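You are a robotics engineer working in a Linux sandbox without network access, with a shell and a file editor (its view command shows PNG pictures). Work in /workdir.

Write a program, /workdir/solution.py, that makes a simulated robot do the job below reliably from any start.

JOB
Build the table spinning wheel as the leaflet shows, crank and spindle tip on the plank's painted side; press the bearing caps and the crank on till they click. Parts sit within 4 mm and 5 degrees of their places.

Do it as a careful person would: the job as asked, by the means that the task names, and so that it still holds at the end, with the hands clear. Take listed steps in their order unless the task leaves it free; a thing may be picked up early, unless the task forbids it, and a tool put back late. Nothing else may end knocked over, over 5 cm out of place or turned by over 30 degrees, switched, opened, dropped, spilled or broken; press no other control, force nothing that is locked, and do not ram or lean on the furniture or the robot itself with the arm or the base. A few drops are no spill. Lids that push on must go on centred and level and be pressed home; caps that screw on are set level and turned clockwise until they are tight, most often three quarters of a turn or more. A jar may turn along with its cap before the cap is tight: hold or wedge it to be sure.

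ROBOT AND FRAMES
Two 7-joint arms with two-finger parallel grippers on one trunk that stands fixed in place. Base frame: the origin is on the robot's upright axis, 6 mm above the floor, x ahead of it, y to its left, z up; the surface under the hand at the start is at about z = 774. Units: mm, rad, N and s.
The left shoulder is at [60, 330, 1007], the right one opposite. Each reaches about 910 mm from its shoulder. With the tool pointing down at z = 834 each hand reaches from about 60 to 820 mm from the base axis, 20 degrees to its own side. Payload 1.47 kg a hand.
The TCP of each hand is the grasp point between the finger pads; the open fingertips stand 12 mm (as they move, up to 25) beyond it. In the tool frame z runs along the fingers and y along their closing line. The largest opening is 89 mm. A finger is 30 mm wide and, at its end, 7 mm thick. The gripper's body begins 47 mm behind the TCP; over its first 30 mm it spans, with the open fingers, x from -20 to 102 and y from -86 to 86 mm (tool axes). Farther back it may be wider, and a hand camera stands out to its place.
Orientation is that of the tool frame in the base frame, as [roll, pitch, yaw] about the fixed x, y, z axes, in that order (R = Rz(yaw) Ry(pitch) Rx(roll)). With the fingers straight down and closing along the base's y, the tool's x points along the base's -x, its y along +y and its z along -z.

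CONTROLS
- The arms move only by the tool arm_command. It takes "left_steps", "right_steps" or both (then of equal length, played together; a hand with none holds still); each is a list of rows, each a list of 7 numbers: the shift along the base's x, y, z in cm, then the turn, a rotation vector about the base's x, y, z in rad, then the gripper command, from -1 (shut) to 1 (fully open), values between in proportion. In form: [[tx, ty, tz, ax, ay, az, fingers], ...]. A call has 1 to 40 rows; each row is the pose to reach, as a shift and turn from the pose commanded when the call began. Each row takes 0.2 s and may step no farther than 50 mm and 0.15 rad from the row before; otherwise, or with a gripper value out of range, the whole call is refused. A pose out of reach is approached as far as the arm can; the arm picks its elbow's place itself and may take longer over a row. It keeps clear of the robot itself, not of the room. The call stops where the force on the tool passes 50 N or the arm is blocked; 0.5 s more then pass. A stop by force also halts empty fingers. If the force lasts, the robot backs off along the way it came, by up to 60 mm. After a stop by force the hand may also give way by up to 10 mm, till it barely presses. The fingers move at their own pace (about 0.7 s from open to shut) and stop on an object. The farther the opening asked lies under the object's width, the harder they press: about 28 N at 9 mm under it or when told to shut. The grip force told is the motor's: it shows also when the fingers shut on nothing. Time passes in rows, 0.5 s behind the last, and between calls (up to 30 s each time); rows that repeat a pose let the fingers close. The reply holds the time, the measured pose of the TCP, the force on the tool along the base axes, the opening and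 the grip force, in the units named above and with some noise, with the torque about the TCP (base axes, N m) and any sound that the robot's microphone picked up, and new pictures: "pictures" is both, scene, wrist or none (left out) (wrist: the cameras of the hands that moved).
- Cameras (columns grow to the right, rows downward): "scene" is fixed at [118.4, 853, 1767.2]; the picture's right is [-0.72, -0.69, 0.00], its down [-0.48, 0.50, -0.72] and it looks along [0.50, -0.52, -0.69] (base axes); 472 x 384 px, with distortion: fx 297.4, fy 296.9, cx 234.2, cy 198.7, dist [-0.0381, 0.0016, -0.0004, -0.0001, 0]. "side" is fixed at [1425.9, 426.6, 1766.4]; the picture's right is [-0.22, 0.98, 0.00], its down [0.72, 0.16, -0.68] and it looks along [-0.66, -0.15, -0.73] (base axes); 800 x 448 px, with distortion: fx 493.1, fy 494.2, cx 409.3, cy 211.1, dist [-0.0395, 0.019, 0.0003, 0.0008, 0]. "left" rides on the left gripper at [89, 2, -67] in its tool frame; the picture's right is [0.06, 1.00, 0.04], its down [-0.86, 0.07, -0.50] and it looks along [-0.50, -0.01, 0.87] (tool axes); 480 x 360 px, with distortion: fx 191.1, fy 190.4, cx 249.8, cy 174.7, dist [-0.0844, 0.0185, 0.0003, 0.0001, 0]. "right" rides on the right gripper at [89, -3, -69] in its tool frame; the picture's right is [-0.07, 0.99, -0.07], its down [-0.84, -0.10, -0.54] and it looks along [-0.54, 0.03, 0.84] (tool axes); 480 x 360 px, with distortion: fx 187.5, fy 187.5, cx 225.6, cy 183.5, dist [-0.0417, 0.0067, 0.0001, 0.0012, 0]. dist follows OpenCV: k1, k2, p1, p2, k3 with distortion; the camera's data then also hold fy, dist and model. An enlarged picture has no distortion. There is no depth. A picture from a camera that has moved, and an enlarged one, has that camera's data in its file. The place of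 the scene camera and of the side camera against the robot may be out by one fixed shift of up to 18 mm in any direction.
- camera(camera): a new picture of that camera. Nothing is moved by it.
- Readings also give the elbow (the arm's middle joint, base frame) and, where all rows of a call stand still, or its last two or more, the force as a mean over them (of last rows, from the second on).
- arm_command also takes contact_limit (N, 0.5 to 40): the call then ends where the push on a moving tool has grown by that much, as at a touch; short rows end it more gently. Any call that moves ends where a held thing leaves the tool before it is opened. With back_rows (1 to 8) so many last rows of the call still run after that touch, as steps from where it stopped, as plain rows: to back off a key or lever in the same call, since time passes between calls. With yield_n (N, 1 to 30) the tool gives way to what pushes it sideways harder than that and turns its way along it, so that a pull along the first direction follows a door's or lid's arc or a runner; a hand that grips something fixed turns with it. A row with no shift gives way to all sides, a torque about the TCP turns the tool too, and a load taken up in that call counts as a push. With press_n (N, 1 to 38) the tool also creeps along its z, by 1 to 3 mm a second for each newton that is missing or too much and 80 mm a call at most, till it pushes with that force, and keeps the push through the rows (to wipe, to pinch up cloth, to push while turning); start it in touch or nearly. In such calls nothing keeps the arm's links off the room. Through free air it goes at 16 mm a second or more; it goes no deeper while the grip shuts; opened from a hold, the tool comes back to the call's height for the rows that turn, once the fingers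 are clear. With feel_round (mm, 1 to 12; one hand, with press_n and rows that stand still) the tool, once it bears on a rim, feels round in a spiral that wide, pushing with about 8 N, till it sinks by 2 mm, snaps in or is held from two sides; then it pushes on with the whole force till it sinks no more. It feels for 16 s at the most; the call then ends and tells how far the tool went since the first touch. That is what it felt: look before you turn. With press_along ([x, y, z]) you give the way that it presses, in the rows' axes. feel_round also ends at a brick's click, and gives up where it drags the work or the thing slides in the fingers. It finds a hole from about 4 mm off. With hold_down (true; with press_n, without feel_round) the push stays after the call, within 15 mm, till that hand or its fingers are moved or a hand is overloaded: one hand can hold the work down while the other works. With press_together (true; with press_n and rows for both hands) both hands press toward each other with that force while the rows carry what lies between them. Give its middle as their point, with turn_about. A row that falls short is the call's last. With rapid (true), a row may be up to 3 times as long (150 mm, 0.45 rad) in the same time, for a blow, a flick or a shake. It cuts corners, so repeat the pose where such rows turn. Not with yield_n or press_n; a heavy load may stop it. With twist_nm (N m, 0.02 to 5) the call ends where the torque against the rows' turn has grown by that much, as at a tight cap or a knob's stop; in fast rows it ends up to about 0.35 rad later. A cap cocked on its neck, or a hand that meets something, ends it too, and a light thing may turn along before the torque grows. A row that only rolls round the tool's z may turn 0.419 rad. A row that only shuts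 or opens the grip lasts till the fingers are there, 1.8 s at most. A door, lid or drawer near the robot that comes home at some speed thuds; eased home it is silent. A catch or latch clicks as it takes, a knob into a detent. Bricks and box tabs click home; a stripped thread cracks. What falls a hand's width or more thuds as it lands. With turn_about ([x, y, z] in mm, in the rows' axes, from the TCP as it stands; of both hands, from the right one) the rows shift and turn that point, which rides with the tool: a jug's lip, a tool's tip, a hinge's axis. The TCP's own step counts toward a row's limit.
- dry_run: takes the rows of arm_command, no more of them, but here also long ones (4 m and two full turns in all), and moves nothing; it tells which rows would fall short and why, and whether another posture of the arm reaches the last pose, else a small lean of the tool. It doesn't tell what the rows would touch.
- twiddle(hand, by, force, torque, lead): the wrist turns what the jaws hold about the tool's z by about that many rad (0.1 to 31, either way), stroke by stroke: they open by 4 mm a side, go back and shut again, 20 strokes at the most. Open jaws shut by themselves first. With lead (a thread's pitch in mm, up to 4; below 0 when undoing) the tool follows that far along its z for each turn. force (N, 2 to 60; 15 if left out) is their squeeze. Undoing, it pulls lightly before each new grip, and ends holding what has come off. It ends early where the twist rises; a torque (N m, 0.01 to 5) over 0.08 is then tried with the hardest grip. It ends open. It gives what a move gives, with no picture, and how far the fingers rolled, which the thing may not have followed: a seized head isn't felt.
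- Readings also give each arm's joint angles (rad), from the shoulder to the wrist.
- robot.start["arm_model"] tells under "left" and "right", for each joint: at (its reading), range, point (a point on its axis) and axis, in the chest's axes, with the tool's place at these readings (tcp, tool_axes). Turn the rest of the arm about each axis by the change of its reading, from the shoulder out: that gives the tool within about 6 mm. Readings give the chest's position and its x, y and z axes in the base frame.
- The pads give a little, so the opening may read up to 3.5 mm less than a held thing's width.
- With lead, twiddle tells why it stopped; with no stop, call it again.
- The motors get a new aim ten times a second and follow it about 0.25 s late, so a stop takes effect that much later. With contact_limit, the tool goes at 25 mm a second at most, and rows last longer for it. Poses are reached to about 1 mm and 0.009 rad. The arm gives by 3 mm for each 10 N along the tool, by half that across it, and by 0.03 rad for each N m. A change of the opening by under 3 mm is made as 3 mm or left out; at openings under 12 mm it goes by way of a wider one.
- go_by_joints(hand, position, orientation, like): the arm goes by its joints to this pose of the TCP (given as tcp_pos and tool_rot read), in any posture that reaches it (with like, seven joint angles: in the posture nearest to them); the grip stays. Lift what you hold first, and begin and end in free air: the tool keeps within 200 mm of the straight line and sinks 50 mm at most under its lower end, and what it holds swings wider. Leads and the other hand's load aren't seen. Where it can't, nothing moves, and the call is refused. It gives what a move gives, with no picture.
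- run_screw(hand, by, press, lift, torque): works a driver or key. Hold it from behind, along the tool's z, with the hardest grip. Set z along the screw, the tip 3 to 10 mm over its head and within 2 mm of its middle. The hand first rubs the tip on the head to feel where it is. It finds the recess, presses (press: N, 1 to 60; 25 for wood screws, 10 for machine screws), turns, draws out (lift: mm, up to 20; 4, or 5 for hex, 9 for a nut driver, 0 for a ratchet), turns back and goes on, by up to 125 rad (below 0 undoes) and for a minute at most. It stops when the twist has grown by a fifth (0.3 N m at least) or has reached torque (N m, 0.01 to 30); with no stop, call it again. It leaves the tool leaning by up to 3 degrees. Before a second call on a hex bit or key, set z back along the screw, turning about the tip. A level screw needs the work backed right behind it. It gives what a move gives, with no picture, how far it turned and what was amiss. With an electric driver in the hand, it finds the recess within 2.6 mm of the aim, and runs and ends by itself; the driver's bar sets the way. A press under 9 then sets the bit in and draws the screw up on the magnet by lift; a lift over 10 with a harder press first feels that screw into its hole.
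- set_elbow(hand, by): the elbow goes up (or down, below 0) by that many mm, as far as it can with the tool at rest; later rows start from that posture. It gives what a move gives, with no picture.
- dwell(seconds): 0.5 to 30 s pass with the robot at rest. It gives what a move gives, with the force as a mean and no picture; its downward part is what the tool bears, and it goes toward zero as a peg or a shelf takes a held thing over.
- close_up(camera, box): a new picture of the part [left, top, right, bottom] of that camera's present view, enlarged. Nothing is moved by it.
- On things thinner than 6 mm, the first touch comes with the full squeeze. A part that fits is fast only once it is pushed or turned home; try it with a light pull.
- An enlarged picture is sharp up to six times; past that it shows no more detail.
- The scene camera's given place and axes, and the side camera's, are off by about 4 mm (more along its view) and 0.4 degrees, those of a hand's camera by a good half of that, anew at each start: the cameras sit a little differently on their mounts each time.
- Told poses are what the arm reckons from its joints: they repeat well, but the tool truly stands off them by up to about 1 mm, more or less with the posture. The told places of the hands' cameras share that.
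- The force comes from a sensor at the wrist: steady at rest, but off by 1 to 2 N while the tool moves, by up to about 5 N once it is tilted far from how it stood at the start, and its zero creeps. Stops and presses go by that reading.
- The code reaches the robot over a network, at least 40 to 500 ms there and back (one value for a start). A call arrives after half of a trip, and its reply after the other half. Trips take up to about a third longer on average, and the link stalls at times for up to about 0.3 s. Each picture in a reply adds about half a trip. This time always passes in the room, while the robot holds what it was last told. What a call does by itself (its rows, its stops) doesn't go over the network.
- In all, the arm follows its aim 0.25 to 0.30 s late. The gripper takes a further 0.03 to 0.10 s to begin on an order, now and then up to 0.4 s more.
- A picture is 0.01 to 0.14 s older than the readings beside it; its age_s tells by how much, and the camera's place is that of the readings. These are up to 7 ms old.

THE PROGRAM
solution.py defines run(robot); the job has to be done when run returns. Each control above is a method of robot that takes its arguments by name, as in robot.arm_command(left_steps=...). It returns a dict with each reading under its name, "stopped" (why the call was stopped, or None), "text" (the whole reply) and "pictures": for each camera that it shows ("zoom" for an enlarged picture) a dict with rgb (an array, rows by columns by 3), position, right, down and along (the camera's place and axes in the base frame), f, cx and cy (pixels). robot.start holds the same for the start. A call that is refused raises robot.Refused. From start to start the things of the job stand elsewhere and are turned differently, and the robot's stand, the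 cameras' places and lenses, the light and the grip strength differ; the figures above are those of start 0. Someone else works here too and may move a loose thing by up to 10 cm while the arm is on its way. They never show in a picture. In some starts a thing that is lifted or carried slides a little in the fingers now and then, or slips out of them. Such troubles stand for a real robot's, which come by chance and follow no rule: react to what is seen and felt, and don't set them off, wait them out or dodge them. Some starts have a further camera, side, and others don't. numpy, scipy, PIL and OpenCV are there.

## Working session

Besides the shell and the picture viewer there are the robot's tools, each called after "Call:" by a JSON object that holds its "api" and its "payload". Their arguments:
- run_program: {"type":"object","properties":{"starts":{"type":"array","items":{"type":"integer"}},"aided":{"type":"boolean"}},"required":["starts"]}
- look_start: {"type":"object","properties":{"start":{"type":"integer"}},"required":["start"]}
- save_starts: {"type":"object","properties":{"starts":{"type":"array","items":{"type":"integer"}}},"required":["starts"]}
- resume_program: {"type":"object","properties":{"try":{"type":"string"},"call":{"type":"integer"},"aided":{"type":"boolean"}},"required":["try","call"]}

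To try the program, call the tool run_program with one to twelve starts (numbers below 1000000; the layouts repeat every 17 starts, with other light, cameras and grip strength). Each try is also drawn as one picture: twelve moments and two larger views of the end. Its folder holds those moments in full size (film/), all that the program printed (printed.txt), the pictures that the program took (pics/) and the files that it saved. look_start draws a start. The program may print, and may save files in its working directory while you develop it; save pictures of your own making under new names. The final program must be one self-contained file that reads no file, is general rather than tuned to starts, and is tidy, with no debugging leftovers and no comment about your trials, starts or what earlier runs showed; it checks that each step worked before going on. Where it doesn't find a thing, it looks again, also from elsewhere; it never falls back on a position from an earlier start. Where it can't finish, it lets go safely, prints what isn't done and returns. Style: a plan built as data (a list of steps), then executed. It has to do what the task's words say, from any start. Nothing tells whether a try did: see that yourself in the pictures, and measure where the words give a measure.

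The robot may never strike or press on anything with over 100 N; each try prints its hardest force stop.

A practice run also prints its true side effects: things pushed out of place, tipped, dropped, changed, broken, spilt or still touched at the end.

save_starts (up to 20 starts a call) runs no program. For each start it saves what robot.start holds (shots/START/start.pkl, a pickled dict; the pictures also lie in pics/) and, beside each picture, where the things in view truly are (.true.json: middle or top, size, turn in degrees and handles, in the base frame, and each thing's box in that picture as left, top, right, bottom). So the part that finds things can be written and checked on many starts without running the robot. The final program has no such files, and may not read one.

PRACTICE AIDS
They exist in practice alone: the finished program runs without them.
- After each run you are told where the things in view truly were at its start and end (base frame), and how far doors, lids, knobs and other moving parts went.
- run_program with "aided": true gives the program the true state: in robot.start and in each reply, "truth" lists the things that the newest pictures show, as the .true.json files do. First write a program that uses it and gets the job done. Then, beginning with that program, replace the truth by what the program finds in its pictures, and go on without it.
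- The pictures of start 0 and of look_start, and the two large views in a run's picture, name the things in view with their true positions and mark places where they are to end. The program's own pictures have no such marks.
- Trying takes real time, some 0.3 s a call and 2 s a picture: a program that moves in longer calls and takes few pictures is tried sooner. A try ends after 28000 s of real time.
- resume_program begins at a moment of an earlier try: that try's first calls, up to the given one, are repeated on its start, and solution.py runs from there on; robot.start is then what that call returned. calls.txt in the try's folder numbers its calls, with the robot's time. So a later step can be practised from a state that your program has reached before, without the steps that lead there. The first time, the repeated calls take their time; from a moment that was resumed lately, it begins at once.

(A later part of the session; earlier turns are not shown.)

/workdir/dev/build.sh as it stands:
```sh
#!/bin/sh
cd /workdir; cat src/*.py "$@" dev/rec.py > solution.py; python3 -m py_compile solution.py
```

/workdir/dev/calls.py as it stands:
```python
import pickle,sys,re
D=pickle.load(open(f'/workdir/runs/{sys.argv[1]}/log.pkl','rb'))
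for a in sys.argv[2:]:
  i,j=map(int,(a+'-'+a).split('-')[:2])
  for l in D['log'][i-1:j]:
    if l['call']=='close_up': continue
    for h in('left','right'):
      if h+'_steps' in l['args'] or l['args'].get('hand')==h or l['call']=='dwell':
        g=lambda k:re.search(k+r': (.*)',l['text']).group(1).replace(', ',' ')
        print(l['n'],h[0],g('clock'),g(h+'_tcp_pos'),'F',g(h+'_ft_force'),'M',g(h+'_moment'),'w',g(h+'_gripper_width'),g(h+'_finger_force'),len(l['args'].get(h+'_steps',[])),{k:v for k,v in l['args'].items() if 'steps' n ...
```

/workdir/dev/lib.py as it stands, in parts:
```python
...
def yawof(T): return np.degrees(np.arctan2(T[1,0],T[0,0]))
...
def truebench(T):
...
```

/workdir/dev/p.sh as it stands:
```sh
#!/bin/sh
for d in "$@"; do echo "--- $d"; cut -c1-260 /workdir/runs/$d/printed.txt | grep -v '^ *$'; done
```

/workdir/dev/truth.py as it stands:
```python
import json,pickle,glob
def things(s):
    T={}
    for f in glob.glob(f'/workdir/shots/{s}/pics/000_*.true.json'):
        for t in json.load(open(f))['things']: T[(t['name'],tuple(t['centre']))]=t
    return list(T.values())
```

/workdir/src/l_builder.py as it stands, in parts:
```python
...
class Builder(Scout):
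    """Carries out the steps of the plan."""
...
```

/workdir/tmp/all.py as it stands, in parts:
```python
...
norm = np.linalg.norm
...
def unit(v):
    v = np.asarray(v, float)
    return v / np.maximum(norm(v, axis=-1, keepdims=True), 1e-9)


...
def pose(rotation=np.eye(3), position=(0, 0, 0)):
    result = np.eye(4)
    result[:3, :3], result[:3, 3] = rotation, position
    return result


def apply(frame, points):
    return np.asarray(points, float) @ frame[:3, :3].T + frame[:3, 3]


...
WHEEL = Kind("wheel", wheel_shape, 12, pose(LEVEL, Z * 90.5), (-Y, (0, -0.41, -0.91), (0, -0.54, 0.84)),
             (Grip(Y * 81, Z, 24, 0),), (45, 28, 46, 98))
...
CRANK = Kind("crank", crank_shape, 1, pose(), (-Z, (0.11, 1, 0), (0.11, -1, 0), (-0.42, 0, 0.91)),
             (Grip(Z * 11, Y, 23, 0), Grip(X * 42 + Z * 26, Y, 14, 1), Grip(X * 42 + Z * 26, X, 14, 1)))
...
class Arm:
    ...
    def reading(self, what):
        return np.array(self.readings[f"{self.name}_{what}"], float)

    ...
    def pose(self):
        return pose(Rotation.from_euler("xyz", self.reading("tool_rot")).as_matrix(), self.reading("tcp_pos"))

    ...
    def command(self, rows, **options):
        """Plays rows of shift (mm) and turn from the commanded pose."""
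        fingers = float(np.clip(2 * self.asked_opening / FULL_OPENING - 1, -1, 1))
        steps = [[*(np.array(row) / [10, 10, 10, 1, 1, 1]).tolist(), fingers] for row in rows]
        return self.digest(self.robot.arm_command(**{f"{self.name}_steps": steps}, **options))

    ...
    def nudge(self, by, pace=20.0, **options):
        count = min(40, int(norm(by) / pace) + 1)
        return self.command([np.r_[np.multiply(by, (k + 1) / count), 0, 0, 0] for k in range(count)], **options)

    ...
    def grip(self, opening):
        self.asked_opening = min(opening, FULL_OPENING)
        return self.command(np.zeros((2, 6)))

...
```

View /workdir/start0/pics/000_side.png

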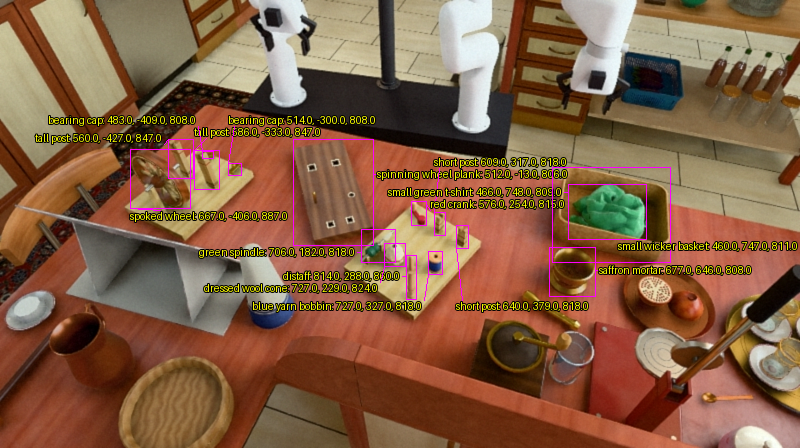

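```bash
cd /workdir && printf 'runs/\nshots/\ntmp/\nstart0/\n__pycache__/\n*.pyc\n' > .gitignore && git add -A >/dev/null 2>&1; git -c user.name=me -c user.email=me@x commit -qm "state after context 2" ; cat > tmp/t.py <<'E'
exec(open('dev/lib.py').read())
from truth import things
for st in range(17):
    b=truebench(things(st));P=b.plank.pose
    W=[p for p in b.parts if p.kind is WHEEL][0];C=[p for p in b.parts if p.kind is CRANK][0]
    hub=apply(P,np.array([-85,0,111])*b.scale)
    d=lambda p:(round(norm(p[:2]-[60,330])),round(norm(p[:2]-[60,-330])))
    print(st,'plank',P[:2,3].round(),round(yawof(P)),'hub',hub[:2].round(),d(hub),'| wheel',W.pose[:3,3].round(),d(W.pose[:3,3]),'ax',round(np.degrees(np.arctan2(W.pose[1,2],W.pose[0,2]))),'| crank',C.pose[:2,3].round(),d(C.pose[:3,3]),round(yawof(C.pose)))
E
python3 tmp/t.py; python3 - <<'E'
import pickle
s=pickle.load(open('/workdir/shots/5/start.pkl','rb'))
print({k:v for k,v in s.items() if k not in('pictures','text')})
E
```

```text
0 plank [512. -13.] 30 hub [440. -55.] (541, 469) | wheel [ 675. -408.  887.] (961, 620) ax 165 | crank [590. 266.] (534, 798) -139
1 plank [463.  94.] -24 hub [391. 126.] (388, 563) | wheel [665. 496. 894.] (628, 1024) ax 160 | crank [ 558. -286.] (792, 500) 45
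2 plank [461.  -7.] -2 hub [380.  -4.] (463, 457) | wheel [ 502. -358.  897.] (818, 443) ax 2 | crank [652. 423.] (599, 958) -83
3 plank [542.  63.] 123 hub [588.  -7.] (626, 619) | wheel [804. 367. 901.] (745, 1019) ax 165 | crank [ 607. -330.] (857, 547) -103
4 plank [661.  78.] -147 hub [728. 121.] (699, 806) | wheel [743. 407. 877.] (687, 1005) ax -175 | crank [ 598. -291.] (821, 539) 95
5 plank [525.  22.] -21 hub [449.  51.] (478, 544) | wheel [663. 442. 895.] (613, 980) ax -171 | crank [ 542. -381.] (859, 485) 177
6 plank [ 537. -116.] 135 hub [ 596. -175.] (736, 558) | wheel [ 585. -441.  896.] (933, 536) ax 0 | crank [641. 324.] (581, 875) 59
7 plank [484. 149.] 158 hub [559. 119.] (542, 671) | wheel [715. 443. 885.] (665, 1014) ax -177 | crank [ 483. -266.] (731, 428) -11
8 plank [488. -98.] 144 hub [ 554. -146.] (686, 527) | wheel [ 571. -402.  880.] (893, 516) ax 1 | crank [673. 339.] (613, 907) -28
9 plank [ 626. -100.] 98 hub [ 638. -183.] (773, 596) | wheel [ 677. -474.  892.] (1014, 634) ax 173 | crank [592. 186.] (552, 742) 107
10 plank [504. 123.] -4 hub [422. 129.] (415, 585) | wheel [743. 456. 899.] (695, 1041) ax -180 | crank [ 568. -265.] (782, 512) 172
11 plank [489.  77.] 73 hub [465.  -2.] (523, 521) | wheel [ 583. -240.  898.] (774, 531) ax -20 | crank [751. 444.] (701, 1038) -42
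12 plank [600.  82.] -19 hub [520. 109.] (510, 636) | wheel [ 611. -197.  903.] (762, 566) ax 7 | crank [744. 517.] (709, 1089) 155
13 plank [524.  12.] 22 hub [449. -18.] (522, 499) | wheel [762. 367. 891.] (703, 989) ax -166 | crank [ 552. -396.] (877, 497) -78
14 plank [510. 129.] 120 hub [550.  60.] (560, 626) | wheel [744. 487. 897.] (702, 1066) ax -171 | crank [ 512. -302.] (777, 453) -10
15 plank [540. 121.] 140 hub [602.  69.] (602, 673) | wheel [ 541. -216.  892.] (728, 494) ax 2 | crank [676. 533.] (649, 1060) -41
16 plank [542. 167.] 15 hub [461. 145.] (442, 622) | wheel [684. 501. 887.] (647, 1039) ax -164 | crank [ 566. -249.] (769, 512) 31
{'stopped': None, 'clock': 0.0, 'left_tcp_pos': [386.7, 65.5, 1123.9], 'left_tool_rot': [3.141, -0.002, -3.14], 'left_ft_force': [0.0, 0.0, 0.0], 'left_moment': [0.0, 0.0, 0.0], 'left_gripper_width': 88.7, 'left_finger_force': 0.1, 'left_joint angles': [0.616, -0.178, 0.058, 1.784, 0.01, 1.538, -2.468], 'left_elbow': [58.1, 328.0, 1305.0], 'right_tcp_pos': [415.3, -276.6, 1135.2], 'right_tool_rot': [3.14, -0.002, 3.141], 'right_ft_force': [0.0, 0.0, 0.0], 'right_moment': [0.0, 0.0, 0.0], 'right_gripper_width': 88.7, 'right_finger_force': 0.1, 'right_joint angles': [1.449, -0.705, -0.817, 1.892, -0.499, 1.752, -2.471], 'right_elbow': [78.0, -496.0, 1253.0], 'chest position': [-0.1, -0.1, 1007.0], 'chest axes': [[1.0, 0.0002, 0.0], [-0.0002, 1.0, 0.0], [0.0, 0.0, 1.0]], 'arm_model': {'left': {'at': [0.61558, -0.1789, 0.0569, 1.7832, 0.01117, 1.53729, -2.46824], 'range': [[-3.05433, 3.05433], [-2.02458, 2.05949], [-3.05433, 3.05433], [-0.05236, 3.15905], [-3.05433, 3.05433], [-1.65806, 3.10669], [-3.05433, 3.05433]], 'point': [[60.0, 330.0, 0.0], [60.0, 330.0, 0.0], [17.4, 360.1, 288.3], [57.8, 327.9, 297.7], [327.4, 112.7,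 363.5], [327.4, 112.7, 363.5], [386.8, 65.4, 266.5]], 'axis': [[0.0, 0.0, -1.0], [0.5774, 0.8164, 0.0], [0.1453, -0.1027, -0.984], [0.6223, 0.7828, 0.0101], [-0.7826, 0.6217, 0.0339], [0.622, 0.783, -0.001], [0.0009, 0.0006, 1.0]], 'slides': [False, False, False, False, False, False, False], 'tcp': [386.7, 65.3, 116.7], 'tool_axes': [[-1.0, -0.0021, 0.0009], [-0.0021, 1.0, -0.0006], [-0.0009, -0.0006, -1.0]]}, 'right': {'at': [1.44845, -0.70546, -0.81681, 1.89229, -0.49951, 1.75266, -2.47191], 'range': [[-3.05433, 3.05433], [-2.02458, 2.05949], [-3.05433, 3.05433], [-0.05236, 3.15905], [-3.05433, 3.05433], [-1.65806, 3.10669], [-3.05433, 3.05433]], 'point': [[60.0, -330.0, 0.0], [60.0, -330.0, 0.0], [36.8, -518.6, 223.1], [78.2, -496.1, 246.4], [355.9, -324.1, 375.1], [355.9, -324.1, 375.1], [415.4, -276.8, 278.0]], 'axis': [[0.0, 0.0, 1.0], [-0.9925, 0.122, 0.0], [-0.0791, -0.6436, 0.7613], [-0.6118, 0.6343, 0.4727], [0.7717, 0.6098, 0.1806], [-0.6202, 0.7844, 0.0017], [-0.0013, 0.0012, -1.0]], 'slides': [False, False, False, False, False, False, False], 'tcp': [415.2, -276.6, 128.2], 'tool_axes': [[-1.0, 0.0007, 0.0013], [0.0007, 1.0, 0.0012], [-0.0013, 0.0012, -1.0]]}}}bash: git: command not found
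```

```bash
cd /workdir && dev/p.sh 011_start5 | head -90; cat tmp/x.py; ls runs/011_start5
```

```text
--- 011_start5
== #2 t=228 rear cap
  pick left cost 1.5 lean [0, 0] open 47
  #4 see bearing cap 0.72 d[-0.3  0.4 -0. ] r[-0.  -0.   0.8] err [-0.4 -0.  -0.4]
  #11 see HELD bearing cap 0.66 d[-0.2 -0.1  0.6] r[ 0.1  0.  -0.1] err [-0.6  0.  -1.1]
  #15 see HELD bearing cap 0.12 d[1.1 0.  1.1] r[-0.  -0.5  0. ] err [ 0.8 -0.3 -0.6]
  #16 see tall post 0.57 d[ 0.3  0.2 -0. ] r[-0.  -0.  -0.2] err [ 0.1  0.6 -1.4]
  #20 short 1.0 w 36.4
  #24 see bearing cap 0.43 d[-0.9 -0.3 -0. ] r[ 0.   0.5 -1.2] err [ 0.1 -0.4 -0.6]
  off [ 0.1 -0.3 -1.1] [-0.2  0.9 -0.9]
== #24 t=260 front cap
  pick left cost 1.5 lean [0, 0] open 47
  #27 see bearing cap 0.65 d[0.1 0.  0. ] r[-0.   0.   0.7] err [ 0.4  0.1 -0.2]
  #35 see HELD bearing cap 0.45 d[-0.8 -0.  -0.3] r[-0.1  3.1  0.1] err [ 0.1  0.5 -0.3]
  #39 see HELD bearing cap 0.50 d[-0.1  0.2  0. ] r[-0.1 -0.5 -0.2] err [ 0.4  0.2 -0.3]
  #40 see tall post 0.78 d[ 0.3  0.3 -0. ] r[ 0.  -0.   0.6] err [ 0.5  0.1 -1.4]
  #44 short 2.2 w 36.7
  #48 see bearing cap 0.44 d[-1.1  0.9 -0.2] r[ 0.1  0.3 -0.2] err [ 0.6 -0.7  0.3]
  off [ 0.1 -0.7 -0.1] [-0.4  0.1 -0. ]
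== #48 t=296 crank
  pick right cost 1.7 lean [0, 0] open 23
  #51 see crank 0.59 d[ 0.  -0.8  0. ] r[-0.   0.  -1.3] err [ 1.  -0.   0.2]
  #59 see HELD crank 0.53 d[ 0.7 -0.2 -0.2] r[-0.1 -2.4 -0.2] err [ 1.5  0.2 -0.6]
  #64 see HELD crank 0.46 d[ 0.7 -0.5 -0.4] r[ 0.3 -0.  -0.1] err [ 0.1  1.1 -0.6]
   #68 stopped in row 3 (right hand): F changed by as much as was asked [-0.1, -0.2, 0.4]
  #68 short -0.4 w 13.6
  pick left cost 2.7 lean [45, 45] open 32
  #75 see crank 0.62 d[-0.3 -0.6 -0. ] r[ 0.   0.  -0.6] err [-0.8 -0.3 -0.1]
  #83 see HELD crank 0.69 d[-0.2 -0.2 -0.5] r[ 0.5 -0.6 -0.6] err [ 0.8  0.1 -0. ]
  #88 see HELD crank 0.63 d[ 0.4 -0.  -0.7] r[ 0.  -1.  -0.2] err [-0.3 -0.7 -1. ]
  #89 see wheel 0.75 d[-1.7 -0.6 -0. ] r[-0.   0.  -0.3] err [ 0.2 -0.5 -1.4]
  #91 short -3.3 w 21.9
  #95 see crank 0.60 d[-0.1 -0.4 -0.1] r[ 0.1 -0.2  0.2] err [-1.2 -4.   0.6]
  off [-0.2 -1.6 -1.9] [ 0.8 -0.5  0.1]
== #95 t=376 rear short post
  pick right cost 0.5 lean [15, 15] open 31
  #98 see short post 0.73 d[-0.5 -0.6 -0. ] r[-0.  -0.  -2.9] err [ 0.2 -0.1 -0.3]
  #106 see HELD short post 0.80 d[-0.1 -0.5  0.7] r[-0.3 -0.7 -0.2] err [ 0.9 -0.3 -1. ]
   #110 stopped in row 3 (right hand): F changed by as much as was asked [-1.5, -1.2, -1.2]
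 run
    try: _run(Rec(robot))
         ~~~~^^^^^^^^^^^^
  File "solution.py", line 1650, in run
    builder.carry_out(step)
    ~~~~~~~~~~~~~~~~~^^^^^^
  File "solution.py", line 1691, in new
    r=old(s,*a,**k)
  File "solution.py", line 1641, in carry_out
    return self.insert(leg.arm, step, inv(target) @ leg.end @ turn)
           ~~~~~~~~~~~^^^^^^^^^^^^^^^^^^^^^^^^^^^^^^^^^^^^^^^^^^^^^
  File "solution.py", line 1609, in insert
    self.travel(arm, shifted(self.place(step) @ turn, -self.way(step) * (depth + HOVER)) @ inv(arm.load.offset))
    ~~~~~~~~~~~^^^^^^^^^^^^^^^^^^^^^^^^^^^^^^^^^^^^^^^^^^^^^^^^^^^^^^^^^^^^^^^^^^^^^^^^^^^^^^^^^^^^^^^^^^^^^^^^^
  File "solution.py", line 1319, in travel
    self.cross(arm, goal)
    ~~~~~~~~~~^^^^^^^^^^^
  File "solution.py", line 1328, in cross
    self.creep(arm, goal)
    ~~~~~~~~~~^^^^^^^^^^^
  File "solution.py", line 1332, in creep
    raise Trouble(f"the {arm.name} hand met something")
<run_path>.Trouble: the right hand met something
def run(robot):
    w=Builder(robot);w.survey();a=w.arms[1];a.asked_opening=0
    def show(t=''): print(t,a.pose[:3,3],a.reading('ft_force'),a.reading('moment')*100,a.opening)
    T=a.pose
    a.nudge(Z*5,pace=1);show('lift')
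    a.digest(robot.dwell(seconds=10));show('dwell')
    tenon=np.array([525,-226.5,803])
    for name,ax,amp in(('twist',Z,.1),('rockx',X,.06),('rocky',Y,.06)):
        P=a.pose
        for k in(1,-1,0):
            a.follow([turned(P,rot(ax*amp*k),tenon)],pace=5,turn_pace=.05);show(name)
    for d in(X,-X,-X,X,Y,-Y,-Y,Y): a.nudge(d*2);show('shift')
    a.follow([T],pace=2);show('back')
    a.grip(31);a.grip(0);a.nudge(Z*5,pace=1);show('again');a.follow([T],pace=2);a.grip(31);w.withdraw(a)
    for part in [p for p in w.bench.parts if p.kind in(SHORT_POST,DISTAFF,SPINDLE) and norm(p.middle[:2]-tenon[:2])>20]:
        leg,_=plan_carry(Obstacles(w.bench,part),[a],part,part.pose,0*Z,all_holds(part.kind,w.bench.scale),None)
        w.pick(part,leg);show(part.kind.name);a.nudge(-Z*22,pace=3,contact_limit=10);w.release(a,0*Z)
calls.txt
film
film.png
log.pkl
pics
printed.txt
solution.py
```

```bash
cd /workdir && rm -rf .gitignore .git; mkdir -p bak && cp -r src bak/ctx2; head -3 runs/011_start5/calls.txt | cut -c1-200; sed -n '120,130p' runs/011_start5/calls.txt | cut -c1-200; wc -l runs/011_start5/calls.txt; python3 - <<'E'
import pickle
for r in('010_start5','011_start5'):
    D=pickle.load(open(f'/workdir/runs/{r}/log.pkl','rb'));print(r,[x['n'] for x in D['note']],len(D['log']))
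print(D['log'][19]['text'])
E
python3 dev/calls.py 011_start5 17-23 41-46 89-94
```

```text
1 6.8 s arm_command
2 9.0 s go_by_joints
3 14.1 s arm_command
120 227.6 s arm_command
121 227.8 s close_up
122 227.9 s camera
123 228.0 s camera
124 231.5 s arm_command
125 231.6 s close_up
126 233.1 s arm_command
127 234.4 s arm_command
128 235.6 s arm_command
129 238.9 s arm_command
130 239.7 s arm_command
231 runs/011_start5/calls.txt
010_start5 [54, 76, 99, 121] 134
011_start5 [2, 24, 48, 95] 110
clock: 256.0
left_tcp_pos: [464.9, 90.4, 945.1]
left_tool_rot: [3.135, 0.003, -1.932]
left_ft_force: [-0.3, 0.2, 5.2]
left_moment: [-0.06, 0.0, -0.01]
left_gripper_width: 36.4
left_finger_force: 28.0
left_joint angles: [0.326, 0.031, 0.211, 2.068, -0.01, 1.051, -1.388]
left_elbow: [114.1, 299.9, 1298.1]
right_tcp_pos: [469.8, -640.8, 1127.2]
right_tool_rot: [-3.136, 0.003, -0.602]
right_ft_force: [-0.2, -0.3, 0.1]
right_moment: [0.03, -0.02, 0.01]
right_gripper_width: 88.4
right_finger_force: 0.2
right_joint angles: [-0.634, 0.161, -0.019, 1.384, 0.007, 1.6, -0.051]
right_elbow: [138.9, -389.0, 1287.9]
left joints allow a turn about the tool's z of: [1.571, -4.363]
chest position: [-0.2, -0.1, 1007.0]
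chest axes: [[1.0, 0.0, 0.0001], [0.0, 1.0, 0.0], [-0.0001, 0.0, 1.0]]
17 l 251.8 [464.0 90.7 955.7] F [-0.4 0.0 0.6] M [-0.01 -0.07 -0.01] w 36.4 27.8 3 
18 l 253.0 [463.9 90.8 954.0] F [-0.3 -0.3 0.3] M [0.03 -0.04 0.0] w 36.4 27.6 3 
19 l 254.2 [464.3 90.7 955.6] F [0.0 -0.1 0.3] M [0.02 -0.01 0.0] w 36.4 27.8 3 
20 l 256.0 [464.9 90.4 945.1] F [-0.3 0.2 5.2] M [-0.06 0.0 -0.01] w 36.4 28.0 6 {'contact_limit': 30}
21 l 257.6 [464.7 90.5 945.2] F [-0.2 0.0 0.7] M [-0.02 -0.03 0.0] w 46.8 0.1 2 
22 l 258.9 [464.2 90.9 957.6] F [-0.3 -0.1 0.6] M [0.01 -0.04 -0.01] w 46.8 0.1 3 
23 l 260.3 [464.2 90.8 957.8] F [-0.3 -0.4 0.6] M [0.05 -0.04 -0.01] w 88.7 0.1 2 
41 l 287.9 [434.0 10.7 954.8] F [0.0 0.0 0.5] M [-0.01 0.01 -0.01] w 36.7 28.3 3 
42 l 289.1 [434.0 10.6 954.6] F [0.0 -0.1 0.3] M [0.01 0.01 -0.01] w 36.7 27.9 3 
43 l 290.3 [434.2 9.7 954.7] F [-0.2 -0.2 0.3] M [0.03 -0.03 -0.01] w 36.7 28.1 3 
44 l 292.1 [434.8 8.5 946.1] F [-1.3 0.2 8.5] M [0.0 0.01 0.01] w 36.7 27.9 6 {'contact_limit': 30}
45 l 293.8 [434.7 8.8 946.4] F [-0.1 -0.1 0.8] M [0.01 -0.02 -0.01] w 46.8 0.1 2 
46 l 295.0 [434.2 9.6 956.9] F [-0.3 -0.3 0.6] M [0.04 -0.05 -0.01] w 46.8 0.0 3 
90 l 369.4 [413.6 -41.4 921.3] F [-0.3 -0.4 0.6] M [-0.05 -0.02 -0.03] w 21.9 28.2 3 
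91 l 371.8 [421.1 -22.1 922.1] F [-0.5 -1.4 0.1] M [0.0 -0.01 -0.01] w 21.9 27.7 9 {'contact_limit': 30}
92 l 373.0 [421.1 -22.1 922.1] F [-0.4 -0.7 0.6] M [0.0 -0.03 -0.02] w 32.0 0.1 2 
93 l 374.4 [420.6 -22.8 956.3] F [-0.3 -0.3 0.8] M [-0.06 -0.01 -0.03] w 32.0 0.1 4 
94 l 375.8 [420.7 -22.7 956.2] F [-0.3 -0.4 0.7] M [-0.04 -0.01 -0.02] w 88.7 0.0 2 
```

```bash
cd /workdir && cat > tmp/x.py <<'E'
def run(robot):
    w=Builder(robot);a=w.arms[0];a.asked_opening=0
    def show(t=''): print(t,a.pose[:3,3],a.reading('ft_force'),a.reading('moment')*100,a.opening)
    show('start')
    if a.opening>30:
        for k in range(12):
            r=a.nudge(-Z*1.2);show(k)
            if a.reading('ft_force')[2]>36: break
        a.nudge(Z*1.2*(k+1));show('back')
        for k in range(4): a.nudge(Z*1.2);show('pull')
        a.grip(48)
    else:
        way=unit([7.5,19.3,0])
        for k in range(14):
            r=a.nudge(way*1.2);show(k)
            if norm(a.reading('ft_force'))>36: break
        a.grip(33)
E
dev/build.sh tmp/x.py
```

```text
(no output)
```

Call:
{"api": "resume_program", "payload": {"try": "011_start5", "call": 165, "aided": true}}

```text
start 5: the program ran to its end; ended at 308 s after 20 calls; force stops 0; side effects: the hand isn't clear of sw wheel; picture: runs/014_start5/film.png
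truly, at the start (base frame, mm): spinning wheel plank middle [525.0, 22.0, 816.0], turned -21.0 degrees; tall post middle [553.0, 473.0, 856.0], turned 99.0 degrees; short post middle [525.0, -226.0, 828.0], turned -177.0 degrees; tall post middle [568.0, 378.0, 856.0], turned 99.0 degrees; short post middle [529.0, -293.0, 827.0], turned -88.0 degrees; spoked wheel middle [655.0, 441.0, 895.0], turned -81.0 degrees; green spindle middle [676.0, -363.0, 828.0], turned -87.0 degrees; distaff middle [718.0, -220.0, 869.0], turned 151.0 degrees; dressed wool cone middle [644.0, -277.0, 834.0], turned 2.0 degrees; blue yarn bobbin middle [590.0, -244.0, 828.0], turned 111.0 degrees; bearing cap middle [485.0, 441.0, 818.0], turned 33.0 degrees; bearing cap middle [488.0, 364.0, 818.0], turned 123.0 degrees; red crank middle [524.0, -380.0, 825.0], turned -93.0 degrees; spindle parts board middle [625.0, -293.0, 809.0], turned -87.0 degrees
truly, at the end (base frame, mm): spinning wheel plank middle [525.0, 22.0, 816.0], turned -21.0 degrees; tall post middle [436.0, 18.0, 860.0], turned -21.0 degrees; short post middle [525.0, -226.0, 828.0], turned -177.0 degrees; tall post middle [460.0, 83.0, 860.0], turned 159.0 degrees; short post middle [529.0, -293.0, 827.0], turned -88.0 degrees; spoked wheel middle [445.0, 42.0, 916.0], turned -21.0 degrees; green spindle middle [676.0, -363.0, 828.0], turned -87.0 degrees; distaff middle [718.0, -220.0, 869.0], turned 151.0 degrees; dressed wool cone middle [644.0, -277.0, 834.0], turned 2.0 degrees; blue yarn bobbin middle [590.0, -244.0, 828.0], turned 111.0 degrees; bearing cap middle [436.0, 18.0, 931.0], turned -21.0 degrees; bearing cap middle [461.0, 83.0, 932.0], turned -21.0 degrees; red crank middle [524.0, -380.0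, 825.0], turned -93.0 degrees; spindle parts board middle [625.0, -293.0, 809.0], turned -87.0 degrees; sugar loaf middle [861.0, 111.0, 899.0], turned 16.0 degrees
```

Call:
{"api": "resume_program", "payload": {"try": "011_start5", "call": 212, "aided": true}}

```text
start 5: the program ran to its end; ended at 385 s after 17 calls; force stops 0; side effects: the hand isn't clear of sw wheel; picture: runs/015_start5/film.png
truly, at the start (base frame, mm): spinning wheel plank middle [525.0, 22.0, 816.0], turned -21.0 degrees; tall post middle [553.0, 473.0, 856.0], turned 99.0 degrees; short post middle [525.0, -226.0, 828.0], turned -177.0 degrees; tall post middle [568.0, 378.0, 856.0], turned 99.0 degrees; short post middle [529.0, -293.0, 827.0], turned -88.0 degrees; spoked wheel middle [655.0, 441.0, 895.0], turned -81.0 degrees; green spindle middle [676.0, -363.0, 828.0], turned -87.0 degrees; distaff middle [718.0, -220.0, 869.0], turned 151.0 degrees; dressed wool cone middle [644.0, -277.0, 834.0], turned 2.0 degrees; blue yarn bobbin middle [590.0, -244.0, 828.0], turned 111.0 degrees; bearing cap middle [485.0, 441.0, 818.0], turned 33.0 degrees; bearing cap middle [488.0, 364.0, 818.0], turned 123.0 degrees; red crank middle [524.0, -380.0, 825.0], turned -93.0 degrees; spindle parts board middle [625.0, -293.0, 809.0], turned -87.0 degrees
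truly, at the end (base frame, mm): spinning wheel plank middle [525.0, 27.0, 816.0], turned -22.0 degrees; tall post middle [436.0, 27.0, 860.0], turned -23.0 degrees; short post middle [525.0, -226.0, 828.0], turned -177.0 degrees; tall post middle [463.0, 90.0, 860.0], turned 158.0 degrees; short post middle [529.0, -293.0, 827.0], turned -88.0 degrees; spoked wheel middle [447.0, 51.0, 916.0], turned -23.0 degrees; green spindle middle [676.0, -363.0, 828.0], turned -87.0 degrees; distaff middle [718.0, -220.0, 869.0], turned 151.0 degrees; dressed wool cone middle [644.0, -277.0, 834.0], turned 2.0 degrees; blue yarn bobbin middle [590.0, -244.0, 828.0], turned 111.0 degrees; bearing cap middle [437.0, 28.0, 932.0], turned -22.0 degrees; bearing cap middle [463.0, 89.0, 932.0], turned -23.0 degrees; red crank middle [421.0, -8.0, 897.0], turned -23.0 degrees; spindle parts board middle [625.0, -293.0, 809.0], turned -87.0 degrees
```

```bash
cd /workdir && dev/p.sh $(ls runs | tail -2)
```

```text
--- 014_start5
start [435.    8.7 946.2] [-1.3  0.2  8.5] [0. 1. 1.] 36.7
0 [435.1   8.4 946.2] [-1.5  0.2  9.8] [2. 4. 1.] 36.7
1 [435.    8.3 946.1] [-2.2  0.8 11.6] [5. 3. 2.] 36.7
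2 [434.7   8.4 946. ] [-2.4  0.7 13.2] [8. 6. 2.] 36.7
3 [434.5   8.4 945.9] [-2.6  1.  14.6] [10. 11.  2.] 36.7
4 [435.2   8.1 945.4] [-2.4  1.4 16.7] [6. 2. 2.] 36.7
5 [435.5   7.8 945.4] [-2.7  1.5 18.9] [13.  7.  3.] 36.7
6 [435.6   8.  945.3] [-2.6  1.5 19. ] [13.  8.  3.] 36.7
7 [436.    7.8 945.2] [-3.1  2.  21.9] [18.  8.  3.] 36.7
8 [436.9   7.  945.3] [-3.   1.8 23.6] [22. 13.  3.] 36.4
9 [436.4   6.9 945.2] [-2.8  2.  25.1] [24.  5.  4.] 36.4
10 [437.1   6.9 945.1] [-3.   2.1 26.5] [26.  8.  3.] 36.4
   #14 heard: snap [-3.6, 1.8, 21.2]
11 [435.8   7.2 939.8] [-3.6  1.8 21.2] [30. 15.  2.] 36.7
back [434.3   9.2 939.7] [ 1.7 -2.5 -1.8] [-28. -33.  -5.] 36.7
pull [434.4   9.4 940.1] [ 1.8 -2.5 -3.1] [-27. -33.  -5.] 36.7
pull [434.7   9.4 941.6] [ 1.6 -2.1 -2.7] [-32. -32.  -5.] 36.4
pull [434.5   9.6 943.2] [ 1.6 -2.2 -3.1] [-29. -30.  -6.] 36.4
pull [434.6   9.6 944.5] [ 1.7 -2.4 -2.8] [-30. -32.  -6.] 36.4
--- 015_start5
start [421.2 -22.  922.2] [-0.5 -1.4  0.1] [ 0. -1. -1.] 21.9
0 [421. -21. 922.] [-0.7 -1.3  0.2] [-3. -2. -4.] 21.9
1 [421.7 -20.8 922.1] [-0.9 -1.4  0.4] [-5. -3. -6.] 21.9
2 [421.9 -19.8 922.3] [-1.2 -1.8  0.4] [-5. -5. -7.] 21.9
3 [422.  -18.7 922.2] [-1.  -2.3  0.4] [-3. -2. -4.] 21.9
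4 [422.6 -17.5 922.4] [-1.2 -3.   0.2] [ 1. -2. -2.] 21.9
5 [422.4 -16.8 922.4] [-1.  -2.9  0.3] [-4. -2. -3.] 21.9
6 [422.6 -16.  921.7] [-1.5 -3.7  0.5] [-2. -3. -4.] 21.9
7 [422.6 -15.5 921.8] [-1.7 -4.1  0.4] [-1. -3. -4.] 21.9
8 [423.4 -14.9 922.2] [-2.2 -4.7  0.4] [ 0. -4. -3.] 21.9
9 [423.3 -14.1 922.1] [-2.1 -5.5  0.6] [-3. -1. -1.] 21.9
10 [423.7 -13.5 922.8] [-2.7 -5.9  0.8] [-7.  1.  0.] 21.9
11 [423.9 -13.2 922.7] [-2.9 -6.3  1.3] [-7.  0. -3.] 21.9
12 [425.  -10.2 922.7] [-1.5 -3.   0.9] [-6. -1. -4.] 21.9
13 [425.6  -8.6 922. ] [-1.7 -3.6  0.8] [-4. -2. -4.] 21.9
```

```bash
cd /workdir
cat > tmp/t.py <<'E'
exec(open('dev/lib.py').read())
from truth import things
for st in list(range(19))+[34,35,51,52]+list(range(1019,1033)):
    T=[t for t in things(st) if 'yaw' in t]
    g=lambda n:[t['yaw'] for t in T if t['name']==n]
    try: print(st,st%17,'short',[round((y-g('green spindle')[0]+45)%180-45) for y in g('short post')],'tall',[round((y-g('spoked wheel')[0]+45)%180-45) for y in g('tall post')],end=' || ')
    except IndexError: pass
E
python3 tmp/t.py; dev/p.sh 012_start5 013_start5 | head -60
```

```text
0 0 short [0, 90] tall [1, 0] || 1 1 short [0, 0] tall [0, 0] || 2 2 short [0, 90] tall [-1, -2] || 3 3 short [-4, 6] tall [0, 0] || 4 4 short [0, 5] tall [0, 1] || 5 5 short [90, -1] tall [0, 0] || 6 6 short [5, -3] tall [6, 6] || 7 7 short [-3, 0] tall [0, 0] || 8 8 short [0, 0] tall [0, 0] || 9 9 short [1, 90] tall [0, 0] || 10 10 short [90, 0] tall [0, 0] || 11 11 short [-3, 90] tall [0, 3] || 12 12 short [-4, 0] tall [0, 3] || 13 13 short [90, 0] tall [0, 0] || 14 14 short [0, -1] tall [0, 0] || 15 15 short [91, 0] tall [-3, -3] || 16 16 short [-4, 0] tall [0, 0] || 17 0 short [0, 90] tall [1, 0] || 18 1 short [0, 0] tall [0, 0] || 34 0 short [0, 90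] tall [1, 0] || 35 1 short [0, 0] tall [0, 0] || 51 0 short [0, 90] tall [1, 0] || 52 1 short [0, 0] tall [0, 0] || 1019 16 short [-4, 0] tall [0, 0] || 1020 0 short [0, 90] tall [1, 0] || 1021 1 short [0, 0] tall [0, 0] || 1022 2 short [0, 90] tall [-1, -2] || 1023 3 short [-4, 6] tall [0, 0] || 1024 4 short [0, 5] tall [0, 1] || 1025 5 short [90, -1] tall [0, 0] || 1026 6 short [5, -3] tall [6, 6] || 1027 7 short [-3, 0] tall [0, 0] || 1028 8 short [0, 0] tall [0, 0] || 1029 9 short [1, 90] tall [0, 0] || 1030 10 short [90, 0] tall [0, 0] || 1031 11 short [-3, 90] tall [0, 3] || 1032 12 short [-4, 0] tall [0, 3] || --- 012_start5
 [ 525.2 -227.8  856.6] [ 0.9 -0.3  0.1] [ 1. -7.  0.] [-180.   -14.5   92.6] 21.2
0 [ 524.9 -228.   856.6] [ 1.1 -0.5 -4.7] [ -1. -11.   0.] [-179.9  -14.5   92.6] 21.2
1 [ 524.8 -227.8  858.7] [ 0.3 -0.4 -5.6] [-5.  0.  1.] [-179.8  -14.5   92.6] 21.2
2 [ 524.8 -227.5  861.1] [ 0.4 -0.5 -5.7] [-4.  2.  0.] [-179.8  -14.5   92.5] 21.2
3 [ 524.3 -227.4  864.3] [ 0.6 -0.8 -5.4] [1. 5. 0.] [-179.7  -14.5   92.5] 21.2
4 [ 524.6 -227.7  866.4] [-1.1  0.1 -5.7] [7. 9. 0.] [-179.6  -14.6   92.5] 21.2
5 [ 524.9 -227.9  868.9] [-0.1 -0.4 -5.8] [ 2.  5. -1.] [-179.7  -14.6   92.5] 21.2
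6 [ 525.1 -227.6  870.5] [ 0.  -0.4 -5.8] [-4.  0. -3.] [-179.8  -14.5   92.5] 21.2
7 [ 525.2 -227.8  872.9] [ 0.7 -0.9 -5.9] [-3.  3. -2.] [-179.8  -14.5   92.5] 21.2
8 [ 525.2 -227.8  874.3] [ 0.5 -0.7 -5.8] [-6. -2. -4.] [-179.8  -14.4   92.5] 21.2
9 [ 525.1 -228.2  876.9] [ 0.7 -0.8 -6.1] [-2.  3. -2.] [-179.8  -14.5   92.5] 21.2
10 [ 525.1 -228.2  879.2] [ 0.6 -0.8 -5.8] [-3.  2. -3.] [-179.8  -14.5   92.5] 21.2
11 [ 525.2 -228.1  880.4] [ 0.3 -0.8 -5.9] [-4. -1. -5.] [-179.8  -14.5   92.5] 21.2
--- 013_start5
lift [ 524.5 -227.7  860. ] [ 0.1 -0.5 -5.7] [-1.  1.  1.] 21.2
dwell [ 524.5 -227.7  860.1] [-0.6 -0.1 -5.5] [ 1. -2.  1.] 21.2
twist [ 524.6 -228.3  860.4] [-1.2 -1.7 -5.4] [ -6.   3. -44.] 21.6
twist [ 525.  -226.6  859.8] [ 0.3  1.  -5.3] [10. -3. 46.] 21.6
twist [ 524.6 -228.1  860.6] [ 0.1 -0.5 -5.3] [ 0. -7. -6.] 21.2
rockx [ 524.1 -231.3  859.6] [-0.8  0.3 -5.2] [-4.  3. -2.] 21.2
rockx [ 524.6 -225.3  860.9] [-0.9  0.5 -5.1] [ 5. -3.  1.] 21.2
rockx [ 524.7 -228.3  860.7] [-0.1 -0.5 -5.2] [-6. -7.  0.] 21.2
rocky [ 528.4 -227.7  861.1] [-2.8  0.7 -3.1] [  9. -42.  -3.] 21.2
rocky [ 520.7 -228.7  860.1] [ 1.1 -0.8 -5.5] [-5. 24.  7.] 21.2
rocky [ 524.6 -227.8  861. ] [-1.5  0.5 -5.2] [ 9. -2.  7.] 21.2
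shift [ 527.4 -227.9  860.8] [-1.9  0.9 -5. ] [ 3. -4.  2.] 21.2
shift [ 525.5 -228.5  861.1] [ 0.8 -1.2 -5.6] [ -1. -14.   6.] 21.2
shift [ 523.5 -228.6  860.7] [ 1.4 -0.6 -4.7] [  1. -11.   9.] 21.2
shift [ 524.3 -227.7  860.9] [-3.  -0.8 -1.2] [-2. 10.  4.] 21.2
shift [ 525.2 -226.6  860.8] [-0.7 -1.4 -3.8] [-3. -2.  3.] 21.2
shift [ 525.  -227.1  860.9] [-0.1  1.2 -3.6] [10. -7.  2.] 21.2
shift [ 524.6 -228.9  860.9] [-1.4  2.1 -2.7] [17.  0.  8.] 21.2
shift [ 524.8 -228.8  861. ] [-2.3  0.2 -4. ] [9. 4. 7.] 21.2
back [ 525.5 -227.6  861. ] [-5.7 -2.2  5.2] [-6. 26. -6.] 21.2
again [ 525.6 -227.1  861. ] [-0.1 -1.8 -4.9] [ -4.  -1. -10.] 21.2
  pick right cost 0.2 lean [15, 15] open 20
  #30 see distaff 0.60 d[ 0.7 -1.8 -0. ] r[-0.  -0.   0.3] err [ 0.7  1.1 -0. ]
  #38 see HELD distaff 0.58 d[-0.1 -0.4  0.4] r[ 0.1 -0.1  0. ] err [ 0.5  0.6 -0.4]
distaff [ 717.3 -221.8  958. ] [-0.6 -0.4  0. ] [ 2. -5.  1.] 9.5
  pick right cost 0.9 lean [0, 0] open 35
  #45 see spindle 0.58 d[-1.7 -1.3 -0. ] r[ 0.  -0.  -0.6] err [-0.7  0.9  0.3]
  #53 see HELD spindle 0.46 d[ 0.2 -0.2  0.5] r[-0.   0.1  0.1] err [-0.5  1.1 -0.3]
spindle [ 696.3 -362.3  856.2] [-0.4 -0.3 -0.4] [ 2. -6.  0.] 24.8
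Traceback (most recent call last):
  File "solution.py", line 1735, in run
    try: _run(Rec(robot))
         ~~~~^^^^^^^^^^^^
  File "solution.py", line 1666, in run
    leg,_=plan_carry(Obstacles(w.bench,part),[a],part,part.pose,0*Z,all_holds(part.kind,w.bench.scale),None)
          ~~~~~~~~~~^^^^^^^^^^^^^^^^^^^^^^^^^^^^^^^^^^^^^^^^^^^^^^^^^^^^^^^^^^^^^^^^^^^^^^^^^^^^^^^^^^^^^^^^
  File "solution.py", line 1285, in plan_carry
    raise Trouble(f"no grip takes the {part.kind.name} to its place")
<run_path>.Trouble: no grip takes the short post to its place
```

```bash
cd /workdir && cat > tmp/x.py <<'E'
def run(robot):
    w=Builder(robot);a=w.arms[1];a.asked_opening=0
    def show(t=''): print(t,a.pose[:3,3],a.reading('ft_force'),a.reading('moment')*100,a.opening)
    def board():
        T=robot.close_up(camera='right',box=[0,0,480,360])['truth']
        print([(t['name'],t['centre'],t.get('foot_top_z')) for t in T if 'board' in t['name'] or 'short' in t['name']])
    T=a.pose;board()
    a.nudge(Z*5,pace=1);show('lift')
    for k in range(3):
        a.command([[2.5*s,0,0,0,0,0] for s in (1,1,-1,-1)*4+(0,)]);show('xshift')
        if a.reading('ft_force')[2]>-4: a.nudge(Z*3);show('up')
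    board()
    for k in range(3):
        a.command([[0,3*s,0,0,0,0] for s in (1,1,-1,-1)*4+(0,)]);show('yshift')
        if a.reading('ft_force')[2]>-4: a.nudge(Z*3);show('up')
    board()
    for k in range(3):
        a.command([[0.06*s*58,0,0,0,0.06*s,0] for s in (1,1,-1,-1)*4+(0,)]);show('yrock')
        if a.reading('ft_force')[2]>-4: a.nudge(Z*3);show('up')
    board()
    for k in range(3):
        a.command([[0,-0.07*s*58,0,0.07*s,0,0] for s in (1,2,0,-2,-2,0)*4]);show('xrock')
        if a.reading('ft_force')[2]>-4: a.nudge(Z*3);show('up')
    board()
E
dev/build.sh tmp/x.py
```

```text
(no output)
```

Call:
{"api": "resume_program", "payload": {"try": "011_start5", "call": 226, "aided": true}}

```text
start 5: the program ran to its end; ended at 457 s after 26 calls; force stops 0; side effects: sw stub0 is still touched; picture: runs/016_start5/film.png
truly, at the start (base frame, mm): spinning wheel plank middle [525.0, 22.0, 816.0], turned -21.0 degrees; tall post middle [553.0, 473.0, 856.0], turned 99.0 degrees; short post middle [525.0, -226.0, 828.0], turned -177.0 degrees; tall post middle [568.0, 378.0, 856.0], turned 99.0 degrees; short post middle [529.0, -293.0, 827.0], turned -88.0 degrees; spoked wheel middle [655.0, 441.0, 895.0], turned -81.0 degrees; green spindle middle [676.0, -363.0, 828.0], turned -87.0 degrees; distaff middle [718.0, -220.0, 869.0], turned 151.0 degrees; dressed wool cone middle [644.0, -277.0, 834.0], turned 2.0 degrees; blue yarn bobbin middle [590.0, -244.0, 828.0], turned 111.0 degrees; bearing cap middle [485.0, 441.0, 818.0], turned 33.0 degrees; bearing cap middle [488.0, 364.0, 818.0], turned 123.0 degrees; red crank middle [524.0, -380.0, 825.0], turned -93.0 degrees; spindle parts board middle [625.0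, -293.0, 809.0], turned -87.0 degrees
truly, at the end (base frame, mm): spinning wheel plank middle [525.0, 22.0, 816.0], turned -21.0 degrees; tall post middle [436.0, 18.0, 860.0], turned -21.0 degrees; short post middle [524.0, -226.0, 850.0], turned -177.0 degrees; tall post middle [461.0, 85.0, 860.0], turned 159.0 degrees; short post middle [528.0, -292.0, 827.0], turned -88.0 degrees; spoked wheel middle [447.0, 48.0, 916.0], turned -21.0 degrees; green spindle middle [674.0, -361.0, 828.0], turned -87.0 degrees; distaff middle [716.0, -220.0, 869.0], turned 151.0 degrees; dressed wool cone middle [642.0, -276.0, 834.0], turned 2.0 degrees; blue yarn bobbin middle [589.0, -243.0, 828.0], turned 111.0 degrees; bearing cap middle [436.0, 17.0, 932.0], turned -21.0 degrees; bearing cap middle [462.0, 87.0, 932.0], turned -21.0 degrees; spindle parts board middle [624.0, -292.0, 809.0], turned -87.0 degrees; saffron mortar middle [545.0, 701.0, 819.0], turned -87.0 degrees; leaflet middle [890.0, -199.0, 917.0], turned -84.0 degrees; small green t-shirt middle [322.0, 772.0, 819.0], its own corners (two of the hem, then the upper outer ends) [[304.0, 723.0, 792.0], [306.0, 788.0, 792.0], [297.0, 856.0, 792.0], [362.0, 708.0, 792.0]], the middle of its top edge [333.0, 827.0, 812.0], 20% lying open
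```

```bash
cd /workdir && dev/p.sh $(ls runs | tail -1)
```

```text
--- 016_start5
[('short post', [524.0, -226.0, 828.0], [789.0, 866.0]), ('short post', [528.0, -293.0, 827.0], [789.0, 866.0]), ('spindle parts board', [625.0, -293.0, 809.0], [785.0, 833.0])]
lift [ 524.5 -227.8  859.9] [ 0.4 -0.6 -5.8] [-2. -1.  1.] 21.2
xshift [ 524.  -227.7  860.4] [-0.7  0.  -5.5] [ 0.  2. -1.] 21.2
xshift [ 523.8 -227.4  860. ] [-0.8  0.2 -5.4] [-2.  3. -1.] 21.2
xshift [ 524.  -227.5  860.2] [-0.8  0.  -5.5] [0. 2. 0.] 21.2
[('short post', [524.0, -226.0, 831.0], [793.0, 869.0]), ('short post', [527.0, -293.0, 829.0], [791.0, 867.0]), ('spindle parts board', [624.0, -293.0, 810.0], [785.0, 835.0])]
yshift [ 525.4 -228.2  860.6] [-0.5 -0.3 -5.4] [-2. -1. -4.] 21.2
yshift [ 525.3 -227.8  860.5] [-0.4 -0.3 -5.3] [-1. -2. -2.] 21.2
yshift [ 524.8 -228.3  860.5] [-1.1  0.  -5.3] [ 4. -6.  0.] 21.2
[('short post', [524.0, -226.0, 831.0], [793.0, 869.0]), ('short post', [528.0, -294.0, 828.0], [790.0, 866.0]), ('spindle parts board', [624.0, -293.0, 809.0], [785.0, 833.0])]
yrock [ 524.9 -227.7  861.5] [ 0.6  0.1 -0.7] [ 7. -9.  2.] 21.2
up [ 524.5 -228.1  862.3] [ 0.7 -1.  -5.7] [-2. -5.  2.] 21.2
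yrock [ 524.6 -228.   864.4] [-1.1  0.7 -1.9] [ 5. -4.  2.] 21.2
up [ 524.4 -228.2  865.4] [ 0.  -0.6 -5.7] [-1. -4.  2.] 21.2
yrock [ 525.3 -227.5  867.8] [ 0.5  1.1 -0.6] [12. -9.  0.] 21.2
up [ 524.2 -228.5  868.6] [ 0.4 -0.9 -5.5] [ -1. -11.   3.] 21.2
[('short post', [523.0, -227.0, 839.0], [801.0, 877.0]), ('short post', [527.0, -294.0, 828.0], [790.0, 866.0]), ('spindle parts board', [624.0, -293.0, 809.0], [785.0, 834.0])]
xrock [ 524.9 -227.4  869.7] [-1.5  0.2 -2.7] [-1.  9.  0.] 21.2
up [ 524.8 -227.5  872.2] [-0.1 -0.5 -5.5] [-1.  1. -1.] 21.2
xrock [ 524.9 -228.4  873.7] [-0.3 -0.7 -0.1] [ 7. -3.  0.] 21.2
up [ 525.3 -228.4  877. ] [-0.5 -0.3 -0.3] [ 3. -5. -1.] 21.2
xrock [ 525.4 -228.1  877.3] [-0.5 -0.3 -0.1] [ 2. -4. -1.] 21.2
up [ 524.9 -228.   880.1] [-0.4 -0.5 -0.4] [ 6. -4. -1.] 21.2
[('short post', [524.0, -226.0, 850.0], [812.0, 888.0]), ('short post', [528.0, -292.0, 827.0], [789.0, 866.0]), ('spindle parts board', [624.0, -292.0, 809.0], [785.0, 833.0])]
```

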